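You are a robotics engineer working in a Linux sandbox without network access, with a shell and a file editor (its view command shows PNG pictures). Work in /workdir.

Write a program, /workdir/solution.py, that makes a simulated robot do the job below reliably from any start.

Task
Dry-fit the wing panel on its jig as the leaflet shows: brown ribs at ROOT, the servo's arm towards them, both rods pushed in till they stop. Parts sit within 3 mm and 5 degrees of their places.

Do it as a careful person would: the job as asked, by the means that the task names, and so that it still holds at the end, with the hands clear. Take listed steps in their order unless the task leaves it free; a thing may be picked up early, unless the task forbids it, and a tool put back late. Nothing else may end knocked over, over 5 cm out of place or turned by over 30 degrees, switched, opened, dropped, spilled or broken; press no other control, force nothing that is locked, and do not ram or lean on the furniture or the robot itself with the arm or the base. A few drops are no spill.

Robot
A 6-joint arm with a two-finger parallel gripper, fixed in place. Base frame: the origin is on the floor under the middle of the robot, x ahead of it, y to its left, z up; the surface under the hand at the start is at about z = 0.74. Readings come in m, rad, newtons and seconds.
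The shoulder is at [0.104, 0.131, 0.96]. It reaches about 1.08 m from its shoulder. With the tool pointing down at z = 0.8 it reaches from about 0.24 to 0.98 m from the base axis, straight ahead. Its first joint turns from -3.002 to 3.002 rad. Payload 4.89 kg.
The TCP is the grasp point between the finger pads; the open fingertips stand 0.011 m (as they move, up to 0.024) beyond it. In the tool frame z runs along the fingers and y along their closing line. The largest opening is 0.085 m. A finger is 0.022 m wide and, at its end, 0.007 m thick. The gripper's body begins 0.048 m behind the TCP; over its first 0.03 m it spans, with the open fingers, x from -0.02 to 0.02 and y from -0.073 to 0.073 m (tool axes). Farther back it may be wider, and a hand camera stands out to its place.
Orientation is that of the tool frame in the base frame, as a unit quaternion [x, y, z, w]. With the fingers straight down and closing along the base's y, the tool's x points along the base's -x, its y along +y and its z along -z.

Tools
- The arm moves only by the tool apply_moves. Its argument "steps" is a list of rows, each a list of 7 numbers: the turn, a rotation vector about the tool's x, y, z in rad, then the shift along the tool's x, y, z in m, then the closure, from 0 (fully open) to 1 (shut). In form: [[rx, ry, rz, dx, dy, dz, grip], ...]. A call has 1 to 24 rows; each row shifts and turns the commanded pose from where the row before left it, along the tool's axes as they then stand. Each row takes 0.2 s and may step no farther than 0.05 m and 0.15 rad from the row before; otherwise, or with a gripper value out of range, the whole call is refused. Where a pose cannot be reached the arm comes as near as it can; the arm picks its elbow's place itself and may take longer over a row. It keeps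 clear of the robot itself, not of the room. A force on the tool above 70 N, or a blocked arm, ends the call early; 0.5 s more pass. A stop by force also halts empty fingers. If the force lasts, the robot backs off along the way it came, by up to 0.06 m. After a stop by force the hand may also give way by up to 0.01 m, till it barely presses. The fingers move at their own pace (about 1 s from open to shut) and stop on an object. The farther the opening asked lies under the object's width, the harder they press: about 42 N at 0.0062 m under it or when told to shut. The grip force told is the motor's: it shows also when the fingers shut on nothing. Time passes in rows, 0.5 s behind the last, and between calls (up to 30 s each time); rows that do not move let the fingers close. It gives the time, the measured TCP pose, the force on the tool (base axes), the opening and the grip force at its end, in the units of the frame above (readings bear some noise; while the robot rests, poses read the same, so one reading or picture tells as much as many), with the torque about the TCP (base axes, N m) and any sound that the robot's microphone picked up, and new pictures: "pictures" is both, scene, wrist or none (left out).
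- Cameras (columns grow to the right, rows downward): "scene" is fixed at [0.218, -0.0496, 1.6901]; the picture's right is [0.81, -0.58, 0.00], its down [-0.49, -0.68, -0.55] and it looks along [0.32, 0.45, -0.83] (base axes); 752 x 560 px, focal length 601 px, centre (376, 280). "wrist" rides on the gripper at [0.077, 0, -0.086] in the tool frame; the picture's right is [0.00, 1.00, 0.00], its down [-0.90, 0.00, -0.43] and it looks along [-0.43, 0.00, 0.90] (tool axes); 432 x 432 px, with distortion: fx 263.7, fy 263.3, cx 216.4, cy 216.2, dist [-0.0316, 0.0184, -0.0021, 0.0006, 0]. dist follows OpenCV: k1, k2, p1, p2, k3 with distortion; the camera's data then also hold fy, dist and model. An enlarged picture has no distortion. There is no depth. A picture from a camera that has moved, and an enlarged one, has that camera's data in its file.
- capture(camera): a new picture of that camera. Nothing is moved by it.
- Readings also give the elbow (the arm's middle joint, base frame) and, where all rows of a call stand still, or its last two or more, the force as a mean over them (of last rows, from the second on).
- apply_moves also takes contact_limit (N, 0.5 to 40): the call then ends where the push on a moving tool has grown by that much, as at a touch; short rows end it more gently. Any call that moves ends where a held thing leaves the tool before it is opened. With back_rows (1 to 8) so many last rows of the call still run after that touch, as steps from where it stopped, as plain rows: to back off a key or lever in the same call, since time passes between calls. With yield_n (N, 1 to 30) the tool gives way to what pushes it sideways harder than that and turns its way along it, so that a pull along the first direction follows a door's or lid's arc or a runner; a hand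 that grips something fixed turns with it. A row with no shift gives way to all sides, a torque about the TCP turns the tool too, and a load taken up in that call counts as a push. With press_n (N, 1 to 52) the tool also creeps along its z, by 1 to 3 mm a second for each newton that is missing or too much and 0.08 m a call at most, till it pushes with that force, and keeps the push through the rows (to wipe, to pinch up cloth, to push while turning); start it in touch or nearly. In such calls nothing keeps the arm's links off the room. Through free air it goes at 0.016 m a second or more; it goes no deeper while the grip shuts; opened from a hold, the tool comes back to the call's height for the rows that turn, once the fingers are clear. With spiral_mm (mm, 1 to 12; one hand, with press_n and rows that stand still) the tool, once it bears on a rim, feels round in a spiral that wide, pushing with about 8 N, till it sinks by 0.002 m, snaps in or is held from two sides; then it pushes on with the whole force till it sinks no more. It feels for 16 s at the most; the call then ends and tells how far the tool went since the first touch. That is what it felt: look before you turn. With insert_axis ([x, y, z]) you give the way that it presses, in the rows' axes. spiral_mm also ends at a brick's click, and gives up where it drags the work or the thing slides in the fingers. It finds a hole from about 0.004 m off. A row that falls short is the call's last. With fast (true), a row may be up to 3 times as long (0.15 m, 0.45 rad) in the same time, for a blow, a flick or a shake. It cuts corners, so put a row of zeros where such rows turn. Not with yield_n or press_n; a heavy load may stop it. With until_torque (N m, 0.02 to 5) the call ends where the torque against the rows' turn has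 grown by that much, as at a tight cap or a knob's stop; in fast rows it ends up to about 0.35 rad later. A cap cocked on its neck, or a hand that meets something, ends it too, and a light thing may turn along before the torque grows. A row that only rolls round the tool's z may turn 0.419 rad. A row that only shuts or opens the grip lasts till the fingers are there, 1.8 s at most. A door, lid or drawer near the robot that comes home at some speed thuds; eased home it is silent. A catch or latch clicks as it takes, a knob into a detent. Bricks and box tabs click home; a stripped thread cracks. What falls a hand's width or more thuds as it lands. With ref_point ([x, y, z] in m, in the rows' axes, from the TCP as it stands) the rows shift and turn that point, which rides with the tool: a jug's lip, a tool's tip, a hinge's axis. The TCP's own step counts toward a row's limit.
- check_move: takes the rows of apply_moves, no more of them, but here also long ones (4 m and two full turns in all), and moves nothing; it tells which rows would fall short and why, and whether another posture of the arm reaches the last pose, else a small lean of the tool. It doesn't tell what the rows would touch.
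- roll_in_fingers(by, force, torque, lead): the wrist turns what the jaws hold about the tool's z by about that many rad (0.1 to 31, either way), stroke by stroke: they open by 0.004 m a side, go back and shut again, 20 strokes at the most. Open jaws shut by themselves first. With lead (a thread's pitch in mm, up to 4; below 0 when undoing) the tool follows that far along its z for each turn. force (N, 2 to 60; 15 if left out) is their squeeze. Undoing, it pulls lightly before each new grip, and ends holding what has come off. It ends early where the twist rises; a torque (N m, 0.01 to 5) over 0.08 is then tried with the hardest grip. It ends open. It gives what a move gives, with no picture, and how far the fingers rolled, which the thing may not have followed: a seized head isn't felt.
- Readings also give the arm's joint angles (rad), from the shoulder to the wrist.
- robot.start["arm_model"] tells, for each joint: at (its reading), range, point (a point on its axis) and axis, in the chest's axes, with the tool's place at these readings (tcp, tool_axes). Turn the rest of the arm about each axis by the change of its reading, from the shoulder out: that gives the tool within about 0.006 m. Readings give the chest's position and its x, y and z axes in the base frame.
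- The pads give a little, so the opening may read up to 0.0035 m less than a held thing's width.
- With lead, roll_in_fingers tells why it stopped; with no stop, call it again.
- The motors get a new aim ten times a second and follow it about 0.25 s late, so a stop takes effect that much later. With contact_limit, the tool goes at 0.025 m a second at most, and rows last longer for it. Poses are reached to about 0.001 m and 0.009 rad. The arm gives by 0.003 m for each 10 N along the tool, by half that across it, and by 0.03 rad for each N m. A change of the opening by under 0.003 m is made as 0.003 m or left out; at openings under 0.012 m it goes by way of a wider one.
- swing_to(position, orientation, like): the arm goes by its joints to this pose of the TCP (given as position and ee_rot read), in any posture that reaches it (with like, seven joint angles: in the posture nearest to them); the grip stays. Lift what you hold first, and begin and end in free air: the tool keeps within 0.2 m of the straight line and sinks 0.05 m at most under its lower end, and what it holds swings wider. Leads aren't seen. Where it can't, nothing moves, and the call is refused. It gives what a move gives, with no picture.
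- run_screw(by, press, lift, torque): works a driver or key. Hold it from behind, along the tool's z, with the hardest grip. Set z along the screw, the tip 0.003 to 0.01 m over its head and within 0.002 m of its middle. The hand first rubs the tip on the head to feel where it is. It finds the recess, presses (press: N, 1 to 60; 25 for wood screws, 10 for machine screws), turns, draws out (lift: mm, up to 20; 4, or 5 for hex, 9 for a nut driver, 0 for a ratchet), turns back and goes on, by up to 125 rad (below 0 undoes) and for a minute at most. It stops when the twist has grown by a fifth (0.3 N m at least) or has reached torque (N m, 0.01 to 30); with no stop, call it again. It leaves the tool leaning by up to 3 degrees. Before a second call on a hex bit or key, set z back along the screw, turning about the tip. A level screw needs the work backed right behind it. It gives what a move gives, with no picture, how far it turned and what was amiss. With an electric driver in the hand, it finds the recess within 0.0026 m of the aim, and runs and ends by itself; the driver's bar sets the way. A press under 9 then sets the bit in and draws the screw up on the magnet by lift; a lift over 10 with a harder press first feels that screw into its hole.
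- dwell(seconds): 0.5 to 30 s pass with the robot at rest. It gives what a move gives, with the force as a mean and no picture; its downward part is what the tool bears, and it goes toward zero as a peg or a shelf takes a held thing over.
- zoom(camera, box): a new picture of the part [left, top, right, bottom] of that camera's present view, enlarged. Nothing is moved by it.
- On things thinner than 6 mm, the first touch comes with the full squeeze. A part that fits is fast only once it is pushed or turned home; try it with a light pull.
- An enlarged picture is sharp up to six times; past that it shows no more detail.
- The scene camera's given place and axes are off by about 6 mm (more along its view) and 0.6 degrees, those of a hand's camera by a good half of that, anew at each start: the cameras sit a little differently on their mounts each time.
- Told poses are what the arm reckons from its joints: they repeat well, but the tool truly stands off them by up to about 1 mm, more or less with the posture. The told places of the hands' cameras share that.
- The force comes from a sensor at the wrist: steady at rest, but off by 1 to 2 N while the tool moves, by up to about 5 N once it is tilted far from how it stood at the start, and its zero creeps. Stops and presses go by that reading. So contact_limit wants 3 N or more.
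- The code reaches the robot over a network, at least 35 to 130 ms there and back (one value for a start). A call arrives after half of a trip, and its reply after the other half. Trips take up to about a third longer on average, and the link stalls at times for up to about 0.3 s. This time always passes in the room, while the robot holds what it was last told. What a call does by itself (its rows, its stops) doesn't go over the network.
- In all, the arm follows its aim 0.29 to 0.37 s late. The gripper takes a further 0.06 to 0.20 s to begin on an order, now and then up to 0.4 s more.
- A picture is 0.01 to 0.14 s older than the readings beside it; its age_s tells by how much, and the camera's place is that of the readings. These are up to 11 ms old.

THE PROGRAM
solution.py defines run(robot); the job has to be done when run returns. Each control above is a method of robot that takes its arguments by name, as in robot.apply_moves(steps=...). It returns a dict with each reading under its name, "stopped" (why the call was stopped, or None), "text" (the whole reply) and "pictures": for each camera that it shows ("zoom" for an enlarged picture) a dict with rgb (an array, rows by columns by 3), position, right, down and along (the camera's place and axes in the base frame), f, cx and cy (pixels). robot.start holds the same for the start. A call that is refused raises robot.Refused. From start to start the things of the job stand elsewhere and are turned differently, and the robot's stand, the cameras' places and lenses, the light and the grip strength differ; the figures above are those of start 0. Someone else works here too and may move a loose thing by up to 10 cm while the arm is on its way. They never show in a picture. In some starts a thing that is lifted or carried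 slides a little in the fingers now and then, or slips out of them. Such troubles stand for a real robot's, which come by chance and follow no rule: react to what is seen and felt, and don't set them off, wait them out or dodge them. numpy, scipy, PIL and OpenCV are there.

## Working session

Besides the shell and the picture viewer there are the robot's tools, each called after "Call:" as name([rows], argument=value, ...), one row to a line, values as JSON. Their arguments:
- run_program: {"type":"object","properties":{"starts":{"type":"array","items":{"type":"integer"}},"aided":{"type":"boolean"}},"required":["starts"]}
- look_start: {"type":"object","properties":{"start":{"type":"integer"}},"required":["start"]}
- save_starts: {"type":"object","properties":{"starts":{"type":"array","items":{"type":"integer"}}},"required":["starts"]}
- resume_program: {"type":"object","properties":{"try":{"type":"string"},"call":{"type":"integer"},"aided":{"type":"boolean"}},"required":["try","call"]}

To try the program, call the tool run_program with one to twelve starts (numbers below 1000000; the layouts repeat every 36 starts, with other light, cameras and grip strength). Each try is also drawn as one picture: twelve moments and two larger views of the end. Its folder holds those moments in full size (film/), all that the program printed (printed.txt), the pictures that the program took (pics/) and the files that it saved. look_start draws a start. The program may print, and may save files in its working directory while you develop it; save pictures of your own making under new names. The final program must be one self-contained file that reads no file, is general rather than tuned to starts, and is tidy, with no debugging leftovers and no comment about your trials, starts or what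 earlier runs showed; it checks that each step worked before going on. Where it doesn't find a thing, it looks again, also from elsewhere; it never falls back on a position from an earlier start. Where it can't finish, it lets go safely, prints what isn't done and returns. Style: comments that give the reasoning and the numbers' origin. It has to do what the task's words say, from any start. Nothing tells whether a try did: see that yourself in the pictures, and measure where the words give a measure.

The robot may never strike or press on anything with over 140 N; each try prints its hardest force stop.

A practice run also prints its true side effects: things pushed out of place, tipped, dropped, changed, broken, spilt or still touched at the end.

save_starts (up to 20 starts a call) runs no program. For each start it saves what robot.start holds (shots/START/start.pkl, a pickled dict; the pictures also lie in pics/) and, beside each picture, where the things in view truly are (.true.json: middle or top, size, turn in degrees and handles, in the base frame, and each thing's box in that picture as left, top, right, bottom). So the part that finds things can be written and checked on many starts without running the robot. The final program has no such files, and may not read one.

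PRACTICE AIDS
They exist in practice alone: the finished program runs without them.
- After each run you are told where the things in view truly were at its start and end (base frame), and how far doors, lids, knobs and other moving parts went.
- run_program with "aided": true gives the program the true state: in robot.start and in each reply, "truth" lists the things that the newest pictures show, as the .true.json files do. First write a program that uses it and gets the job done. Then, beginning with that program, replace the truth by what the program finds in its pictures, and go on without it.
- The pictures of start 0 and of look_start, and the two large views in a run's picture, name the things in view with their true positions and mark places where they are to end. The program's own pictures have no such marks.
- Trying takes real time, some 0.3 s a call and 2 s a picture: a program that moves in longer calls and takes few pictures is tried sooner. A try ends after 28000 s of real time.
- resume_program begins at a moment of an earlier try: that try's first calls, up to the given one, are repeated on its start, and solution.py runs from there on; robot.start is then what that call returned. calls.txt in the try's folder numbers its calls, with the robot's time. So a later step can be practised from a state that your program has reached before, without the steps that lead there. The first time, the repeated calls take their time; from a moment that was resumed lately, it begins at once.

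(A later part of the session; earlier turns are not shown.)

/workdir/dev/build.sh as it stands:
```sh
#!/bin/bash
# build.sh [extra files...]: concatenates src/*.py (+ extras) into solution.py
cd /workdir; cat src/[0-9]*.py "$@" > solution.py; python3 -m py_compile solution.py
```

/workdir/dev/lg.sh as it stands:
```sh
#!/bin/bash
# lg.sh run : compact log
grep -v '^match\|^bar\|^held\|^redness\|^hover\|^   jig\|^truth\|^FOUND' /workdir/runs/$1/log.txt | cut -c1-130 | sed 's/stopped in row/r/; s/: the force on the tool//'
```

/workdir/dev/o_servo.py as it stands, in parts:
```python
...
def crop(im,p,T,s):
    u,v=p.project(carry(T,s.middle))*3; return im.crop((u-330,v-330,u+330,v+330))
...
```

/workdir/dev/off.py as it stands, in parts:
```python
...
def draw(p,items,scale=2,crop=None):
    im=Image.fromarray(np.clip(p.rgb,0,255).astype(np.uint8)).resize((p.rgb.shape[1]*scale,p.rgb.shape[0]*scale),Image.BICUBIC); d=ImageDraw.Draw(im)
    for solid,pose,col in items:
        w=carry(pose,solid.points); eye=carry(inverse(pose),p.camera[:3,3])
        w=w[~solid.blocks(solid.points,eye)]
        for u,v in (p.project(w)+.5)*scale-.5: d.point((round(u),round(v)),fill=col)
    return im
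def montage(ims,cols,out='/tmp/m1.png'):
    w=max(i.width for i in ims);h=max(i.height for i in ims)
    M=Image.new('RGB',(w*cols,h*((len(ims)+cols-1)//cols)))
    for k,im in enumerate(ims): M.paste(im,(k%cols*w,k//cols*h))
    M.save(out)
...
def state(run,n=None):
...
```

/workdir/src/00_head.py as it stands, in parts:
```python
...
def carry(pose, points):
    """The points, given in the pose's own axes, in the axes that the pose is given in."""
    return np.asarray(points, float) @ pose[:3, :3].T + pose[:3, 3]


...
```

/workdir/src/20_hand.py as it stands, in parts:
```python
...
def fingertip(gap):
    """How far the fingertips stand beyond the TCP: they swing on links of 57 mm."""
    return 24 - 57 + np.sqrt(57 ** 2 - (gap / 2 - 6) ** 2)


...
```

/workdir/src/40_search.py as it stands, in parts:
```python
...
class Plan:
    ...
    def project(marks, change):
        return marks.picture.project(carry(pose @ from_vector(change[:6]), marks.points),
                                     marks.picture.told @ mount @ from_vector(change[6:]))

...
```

Call:
run_program(starts=[38])

```text
start 38: the program ran to its end; ended at 62 s after 29 calls; force stops 0; side effects: none; picture: runs/022_start38/film.png
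truly, at the start (base frame, m): tip plate middle [0.569, 0.671, 0.766], turned -90.0 degrees; pale rib middle [0.569, 0.816, 0.762], turned -90.0 degrees; pale rib middle [0.569, 0.787, 0.762], turned -90.0 degrees; pale rib middle [0.569, 0.729, 0.762], turned -90.0 degrees; pale rib middle [0.569, 0.7, 0.762], turned -90.0 degrees; pale rib middle [0.569, 0.613, 0.762], turned -90.0 degrees; root rib middle [0.569, 0.758, 0.762], turned -90.0 degrees; root rib middle [0.569, 0.642, 0.762], turned -90.0 degrees; slotted spar middle [0.577, 0.151, 0.756], turned -5.0 degrees; slotted spar middle [0.555, 0.191, 0.747], turned -1.0 degrees; leading edge strip middle [0.644, 0.086, 0.76], turned 0.0 degrees; trailing edge strip middle [0.793, -0.053, 0.746], turned -174.0 degrees; top spar middle [0.644, 0.024, 0.755], turned 0.0 degrees; top spar middle [0.644, -0.007, 0.755], turned 0.0 degrees; wing joiner rod middle [0.717, 0.275, 0.764], turned -90.0 degrees; locating rod middle [0.751, 0.275, 0.763], turned -90.0 degrees
truly, at the end (base frame, m): tip plate middle [0.569, 0.671, 0.766], turned -90.0 degrees; pale rib middle [0.569, 0.816, 0.762], turned -90.0 degrees; pale rib middle [0.569, 0.787, 0.762], turned -90.0 degrees; pale rib middle [0.569, 0.729, 0.762], turned -90.0 degrees; pale rib middle [0.569, 0.7, 0.762], turned -90.0 degrees; pale rib middle [0.569, 0.613, 0.762], turned -90.0 degrees; root rib middle [0.569, 0.758, 0.762], turned -90.0 degrees; root rib middle [0.569, 0.642, 0.762], turned -90.0 degrees; slotted spar middle [0.577, 0.151, 0.756], turned -5.0 degrees; slotted spar middle [0.555, 0.191, 0.747], turned -1.0 degrees; leading edge strip middle [0.644, 0.086, 0.76], turned 0.0 degrees; trailing edge strip middle [0.793, -0.053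, 0.746], turned -174.0 degrees; top spar middle [0.644, 0.024, 0.755], turned 0.0 degrees; top spar middle [0.644, -0.007, 0.755], turned 0.0 degrees; wing joiner rod middle [0.717, 0.275, 0.764], turned -90.0 degrees; locating rod middle [0.751, 0.275, 0.763], turned -90.0 degrees
```

```bash
cd /workdir; cat runs/022_start38/log.txt
```

```text
560 1050 90 out would fall short: row 13, 14, 15 (row 13: joint 4 at its end (1 is at the shoulder); short by 0.002 m and 0.07 rad; another posture of the arm reaches the last pose)
560 1050 -90 out would fall short: row 13, 14, 15 (row 13: joint 4 at its end (1 is at the shoulder); short by 0.002 m and 0.07 rad; another posture of the arm reaches the last pose)
680 1050 90 out would fall short: row 15 (row 15: joint 4 at its end (1 is at the shoulder); short by 0.001 m and 0.122 rad; another posture of the arm reaches the last pose)
680 1050 -90 out would fall short: row 15 (row 15: joint 4 at its end (1 is at the shoulder); short by 0.001 m and 0.122 rad; another posture of the arm reaches the last pose)
760 1050 90 out every row is in reach
760 1050 -90 out every row is in reach
680 1000 90 out would fall short: row 14, 15 (row 14: joint 4 at its end (1 is at the shoulder); short by 0.0 m and 0.087 rad; another posture of the arm reaches the last pose)
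680 1000 -90 out would fall short: row 14, 15 (row 14: joint 4 at its end (1 is at the shoulder); short by 0.002 m and 0.07 rad; another posture of the arm reaches the last pose)
680 1150 90 out every row is in reach
680 1150 -90 out every row is in reach
```

```bash
cd /workdir; grep -v '^match\|^bar\|^held\|^redness\|^hover\|^truth\|^FOUND' runs/021_start37/log.txt | cut -c1-130 | sed 's/stopped in row/r/; s/: the force on the tool//' | awk '/=====/{n++} n==7' | head -70; for s in 37 39; do dev/lg.sh 021_start$s | grep '=====\|^down' | awk '/=====/{printf "\n%s", $0; next}{printf " r%s",$3}'; done
```

```text
===== brown rib 245 244.83
seen [619.42 392.42 761.84] [-0.05 -0.23  0.23] misfit [  5.34 416.55  10.14]
plan [613.92 392.4  787.21   0.     0.     0.23] 0.25 16.03 4.03
grip None 3.90 4.03 38.30 [-0.6 -0.2  0.6] [ 1.13 -0.28  0.53]
   jig [-0.09  0.05  0.17] 0.66 miss [-0.72  0.37  0.52] [0.02 0.18 0.06]
   jig [-0.16  0.09  0.2 ] 0.61 miss [0.78 0.59 0.15] [0.02 0.25 0.06]
   jig [ 0.16 -0.14  0.04] 0.70 miss [ 0.27 -0.2   0.6 ] [0.02 0.28 0.09]
   jig [-0.1   0.09  0.17] 0.67 miss [ 0.51 -0.08 -1.16] [0.03 0.31 0.09]
   jig [-0.13 -0.11  0.13] 0.64 miss [-0.6   0.3   0.65] [0.02 0.31 0.08]
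   jig [-0.14  0.    0.17] 0.60 miss [-0.16 -0.55  0.13] [0.02 0.3  0.08]
   jig [-0.1  -0.04  0.12] 0.61 miss [ 0.41 -0.01  0.42] [0.04 0.34 0.15]
down r 13 [-0.1 -0.3  0.4] [0.02, -0.01, 0.0]
   jig [-0.03 -0.11  0.14] 0.67 miss [ 0.98 -0.08  9.04] [0.18 0.3  0.92]
   jig [-0.15 -0.1   0.08] 0.58 miss [0.73 0.06 0.82] [0.11 0.37 0.57]
   jig [-0.1   0.15  0.26] 0.62 miss [-0.82  0.4  -0.56] [0.05 0.18 0.27]
   jig [-0.12 -0.04  0.12] 0.59 miss [ 0.3  -0.45  0.51] [0.07 0.21 0.35]
   jig [-0.03  0.02  0.22] 0.65 miss [-0.65  0.08  0.03] [0.09 0.2  0.47]
   jig [-0.04  0.04  0.14] 0.63 miss [ 0.42 -0.35 -0.58] [0.1  0.19 0.52]
   jig [-0.14  0.07  0.2 ] 0.60 miss [-0.67  0.35  0.57] [0.11 0.2  0.58]
   jig [-0.01 -0.01  0.17] 0.63 miss [-0.41 -0.57 -0.01] [0.14 0.23 0.72]
   jig [ 0.08 -0.06  0.01] 0.67 miss [ 0.48 -0.01 -0.17] [0.14 0.23 0.71]
down r 13 [ 0.   0.5 -0.2] [-0.06, 0.0, -0.02]
   jig [-0.1   0.04  0.16] 0.62 miss [1.01 0.33 9.02] [0.29 0.23 1.49]
   jig [0.05 0.01 0.03] 0.68 miss [ 0.8  -0.29  0.56] [0.14 0.26 0.74]
   jig [0.14 0.06 0.1 ] 0.60 miss [ 0.17 -0.35  0.17] [0.12 0.22 0.61]
   jig [-0.12  0.09  0.18] 0.61 miss [-0.57  0.24 -0.68] [0.14 0.25 0.72]
   jig [-0.23  0.02  0.13] 0.58 miss [-0.65 -0.16  0.48] [0.18 0.26 0.91]
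   jig [0.13 0.1  0.07] 0.65 miss [-0.6   0.48 -0.16] [0.2  0.22 1.  ]
   jig [-0.02 -0.1  -0.04] 0.63 miss [ 0.73 -0.45  0.34] [0.2  0.26 1.04]
   jig [0.01 0.02 0.04] 0.60 miss [-0.69  0.    0.58] [0.21 0.2  1.09]
   jig [0.06 0.09 0.08] 0.75 miss [ 0.47 -0.3  -0.09] [0.22 0.22 1.11]
down r 13 [-0.7 -0.2  0.3] [0.02, -0.1, -0.01]
   jig [0.1  0.02 0.08] 0.69 miss [-0.43  0.26  8.77] [0.21 0.22 1.09]
   jig [0.13 0.09 0.1 ] 0.56 miss [-0.71  0.92 -0.34] [0.21 0.2  1.08]
   jig [-0.04 -0.01  0.02] 0.56 miss [ 1.15 -0.09  0.23] [0.06 0.18 0.32]
   jig [0.02 0.04 0.05] 0.57 miss [-0.47 -0.11  0.2 ] [0.06 0.16 0.32]
   jig [-0.02  0.17  0.13] 0.67 miss [0.56 0.36 0.2 ] [0.03 0.22 0.12]
   jig [ 0.1  -0.04  0.04] 0.61 miss [-0.41 -0.24 -0.01] [0.01 0.15 0.05]
down r 6  [-0.4  0.   0.3] [-0.01, -0.07, 0.02]
   jig [ 0.    0.01 -0.  ] 0.56 miss [-0.38 -0.61 16.28] [0.08 0.09 0.43]
   jig [-0.24  0.01  0.02] 0.61 miss [-1.1  -0.45  0.45] [0.04 0.15 0.19]
   jig [-0.03  0.06 -0.03] 0.54 miss [0.13 0.27 0.16] [0.03 0.11 0.18]
down r 12 [-0.1  0.4  0.6] [-0.07, -0.01, -0.02]
   jig [0.02 0.02 0.04] 0.56 miss [1.08 0.07 9.8 ] [0.14 0.15 0.7 ]
   jig [0.03 0.   0.05] 0.65 miss [1.44 0.09 0.18] [0.17 0.12 0.85]
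   jig [-0.03 -0.04  0.04] 0.60 miss [-0.33 -0.2   0.2 ] [0.2  0.14 1.02]
   jig [-0.02  0.14  0.1 ] 0.58 miss [-0.17 -0.28  0.55] [0.22 0.1  1.13]
down r 19 [0.  0.3 1.1] [-0.04, 0.05, 0.01]
   jig [0.03 0.09 0.08] 0.79 miss [-0.69  0.15  1.81] [0.19 0.2  0.94]
   jig [-0.01  0.01  0.04] 0.50 miss [-0.86  0.21  0.23] [0.2  0.17 1.04]
   jig [-0.08  0.13  0.07] 0.50 miss [-0.29 -0.26  0.06] [0.05 0.19 0.22]
   jig [-0.    0.01  0.02] 0.69 miss [-0.26  0.28  0.35] [0.03 0.22 0.15]
   jig [0.18 0.19 0.15] 0.60 miss [-0.07 -0.43 -0.1 ] [0.01 0.19 0.04]
   jig [0.16 0.14 0.11] 0.58 miss [-0.15 -0.17 -0.12] [0.01 0.21 0.02]
down r 21 [0.  0.1 1.3] [-0.02, -0.03, 0.0]
   jig [0.01 0.06 0.04] 0.74 miss [-0.61  0.31  0.78] [0.02 0.18 0.09]
seen [626.7  -23.62 771.14] [ 0.4  -0.25 -0.04] misfit [0.44 0.78 0.9 ]

===== slotted spar 59 68.45 r14
===== slotted spar 96 107.43 r13
===== leading edge strip 131 139.44 r14
===== trailing edge strip 162 169.05 r14
===== servo tray 193 196.45 r10
===== servo 218 219.21 r10
===== brown rib 245 244.83 r13 r13 r13 r6 r12 r19 r21
===== brown rib 357 376.55 r21
===== pale rib 385 409.08 r22
===== pale rib 413 436.94 r15 r16 r17 r5 r15 r19
===== pale rib 483 506.29 r20
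===== pale rib 519 541.39 r21
===== pale rib 546 566.30 r21
===== tip plate 578 596.55 r22
===== top spar 607 622.04 r14
===== top spar 657 662.38 r11 r13
===== black rod 882 830.69
===== slotted spar 55 66.79 r13
===== slotted spar 89 103.05 r13
===== leading edge strip 118 130.26 r14
===== trailing edge strip 157 165.68 r14
===== servo tray 190 195.48 r6 r10
===== servo 219 221.24 r11
===== brown rib 246 245.96 r22
===== brown rib 277 279.80 r22
===== pale rib 306 316.16 r16 r15 r14 r16 r16 r22
===== pale rib 370 404.06 r21
===== pale rib 400 434.90 r22
===== pale rib 430 465.89 r22
===== pale rib 461 502.22 r22
===== tip plate 490 533.27 r22
===== top spar 518 558.89 r14
===== top spar 560 595.48 r14 r13
===== black rod 641 666.09
```

```bash
cd /workdir; awk '$1>=84 && $1<=112' runs/021_start42/moves.txt | cut -c1-170 | head -12; cat > /tmp/a.py <<'E'
import sys; sys.path.insert(0,'/workdir/dev')
from off import *
j=state('021_start42',55)
fs=[c for c in sorted(j.files) if 84<=c<=104]; print(fs)
montage([draw(j.pic(c),[],1) for c in fs[-6:]],3)
E
python3 /tmp/a.py
```

```text
86 apply_moves 4 {} t=106.8 [ 660.6  -86.5 1082.9] gap 85.2 F [0.  0.3 0.2] T [-0.03  0.   -0.01] 
89 apply_moves 24 {} t=121.4 [642.9 158.  850.2] gap 85.2 F [-0.2 -0.2  0.2] T [ 0.04 -0.04 -0.03] 
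90 apply_moves 2 {} t=122.6 [643.4 158.4 841.6] gap 85.2 F [-0.1  0.4  0.5] T [-0.06 -0.03 -0.01] 
93 apply_moves 6 {} t=124.9 [641.8 278.9 865.3] gap 85.2 F [-0.2 -0.8 -0.1] T [ 0.13 -0.04 -0.02] 
96 apply_moves 2 {} t=128.6 [641.9 278.8 865.3] gap 19.6 F [-0.2 -0.9 -0.5] T [ 0.13 -0.04 -0.02] 
97 apply_moves 14 {} t=132.3 [643.  180.2 809. ] gap 19.6 F [-0.1 -0.1  0.4] T [ 0.01 -0.02 -0.02] 
99 apply_moves 8 {'contact_limit': 5} t=134.8 [643.1 180.5 778.7] gap 19.6 F [ 0.3 -0.1  0.2] T [ 0.02  0.02 -0.01] 
100 apply_moves 11 {'contact_limit': 4} t=136.4 [643.2 180.7 776.2] gap 19.6 F [ 0.3 -0.4  0.8] T [ 0.08 -0.01 -0.02] stopped in row 5: the force on the tool changed by a
101 apply_moves 6 {} t=138.4 [642.7 181.  849.6] gap 19.6 F [ 0.1 -0.1 -0.2] T [ 0.02  0.01 -0.03] 
102 apply_moves 15 {} t=142.3 [643.  159.7 841.5] gap 19.6 F [-0.2  0.   0.3] T [ 0.02 -0.03 -0.02] 
103 apply_moves 2 {} t=144.5 [642.8 159.6 841.4] gap 85.2 F [-0.3  0.   0.3] T [ 0.01 -0.04 -0.03] 
106 apply_moves 6 {} t=146.7 [642.2 279.7 864.2] gap 85.2 F [ 0.3 -0.8 -0.1] T [ 0.13  0.01 -0.02] Traceback (most recent call last):
  File "/tmp/a.py", line 3, in <module>
    j=state('021_start42',55)
  File "/workdir/dev/off.py", line 40, in state
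    job=Job(FakeRobot()); solution.restore(job,f); job.dir=os.path.dirname(f)
                          ^^^^^^^^^^^^^^^^
AttributeError: module 'solution' has no attribute 'restore'
```

View /tmp/m1.png

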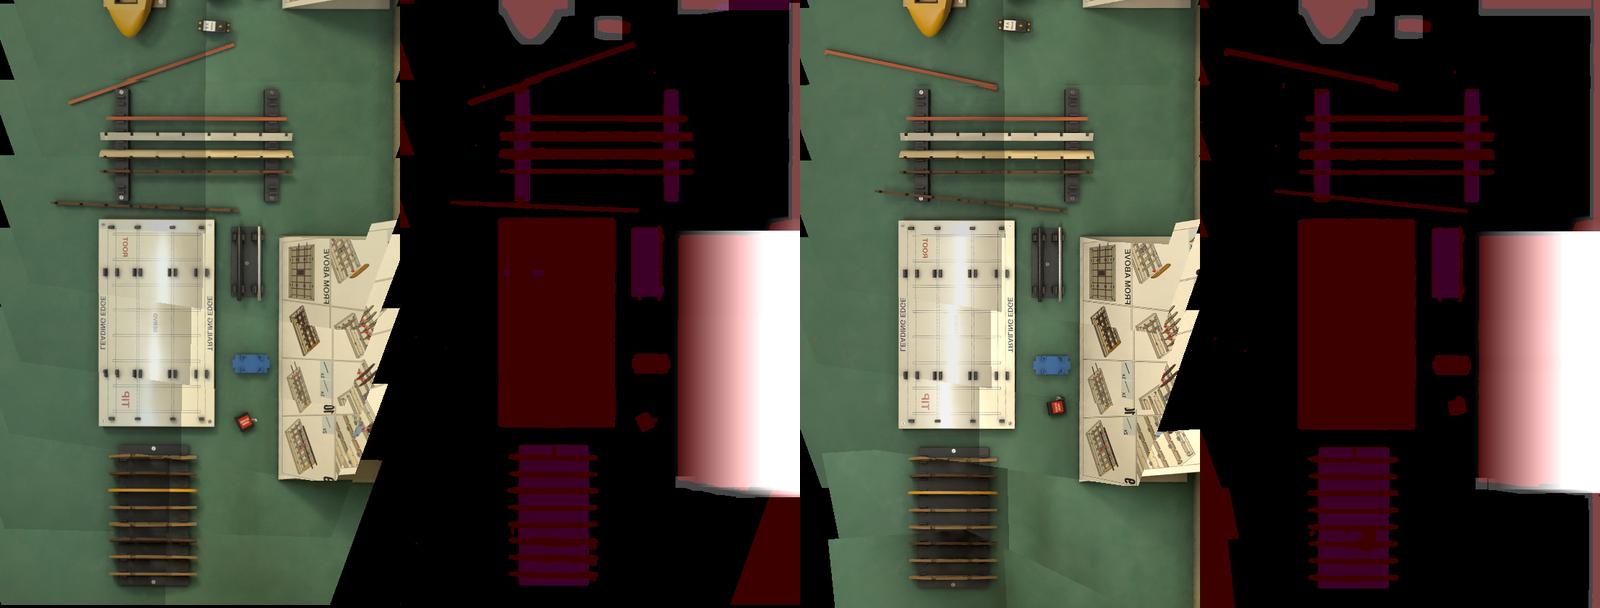

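```bash
cd /workdir; dev/build.sh dev/dbg.py dev/t_run.py; python3 /tmp/a.py
```

```text
[84, 85, 87, 88, 91, 92, 94, 95, 98, 104]
```

View /tmp/m1.png

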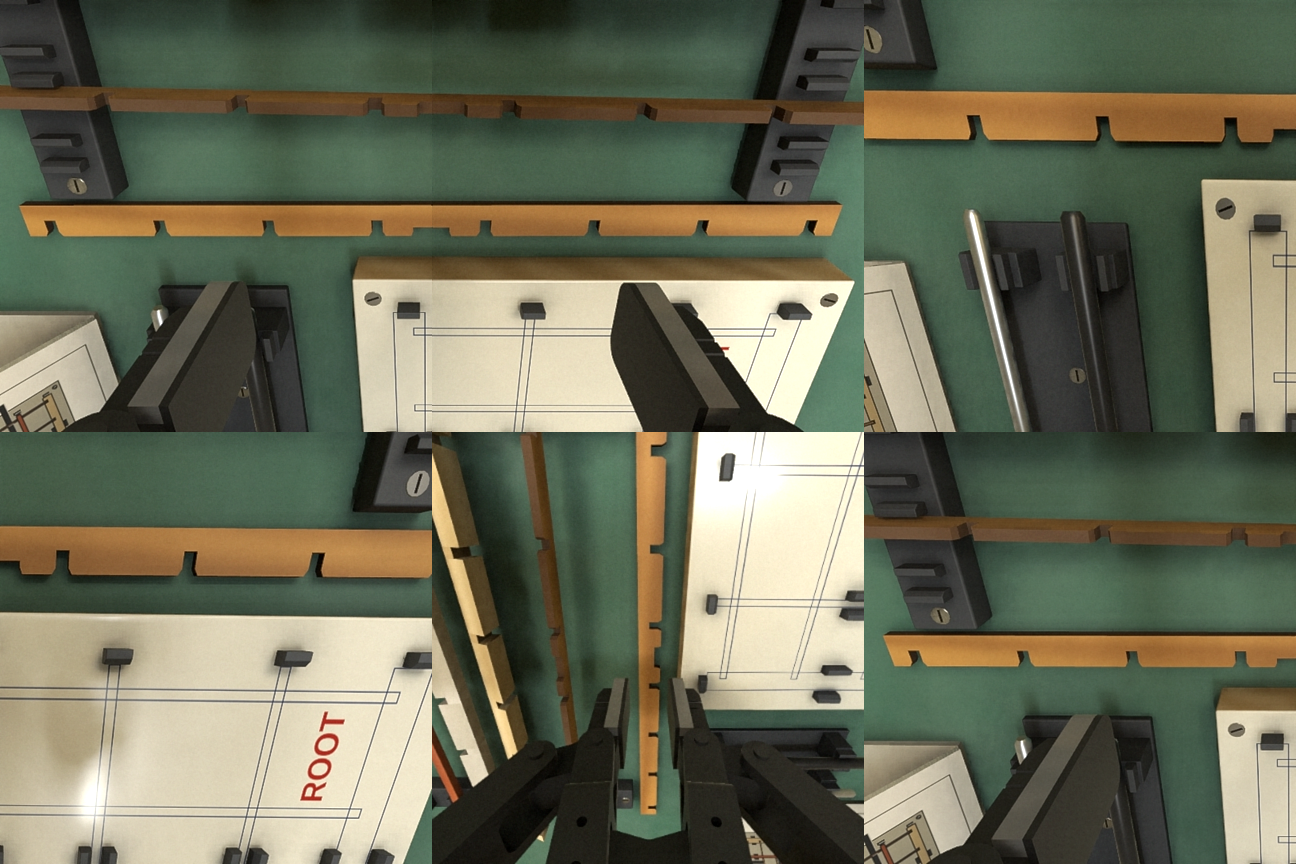

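```bash
cd /workdir; cat > /tmp/a.py <<'E'
import sys; sys.path.insert(0,'/workdir/dev')
from off import *
j=state('021_start42',55)
p=j.pic(98); S=6
im=Image.fromarray(np.clip((p.rgb/255)**0.45*255,0,255).astype(np.uint8)).resize((432*S,432*S),Image.BICUBIC); d=ImageDraw.Draw(im)
tip=fingertip(p.gap); half=p.gap/2
for x,col in((11,'red'),(7,'yellow')):
  for s in(-1,1):
    for up in (0,5,10,20,30,38):
        for t in (7,10,13):
            u,v=(p.project(carry(p.hand,(x,s*(half+t),tip-up)))+.5)*S-.5
            if (s<0)==(x==11): d.ellipse((u-2,v-2,u+2,v+2),fill=col)
im.crop((140*S,230*S,300*S,350*S)).save('/tmp/m1.png')
E
python3 /tmp/a.py
```

```text
(no output)
```

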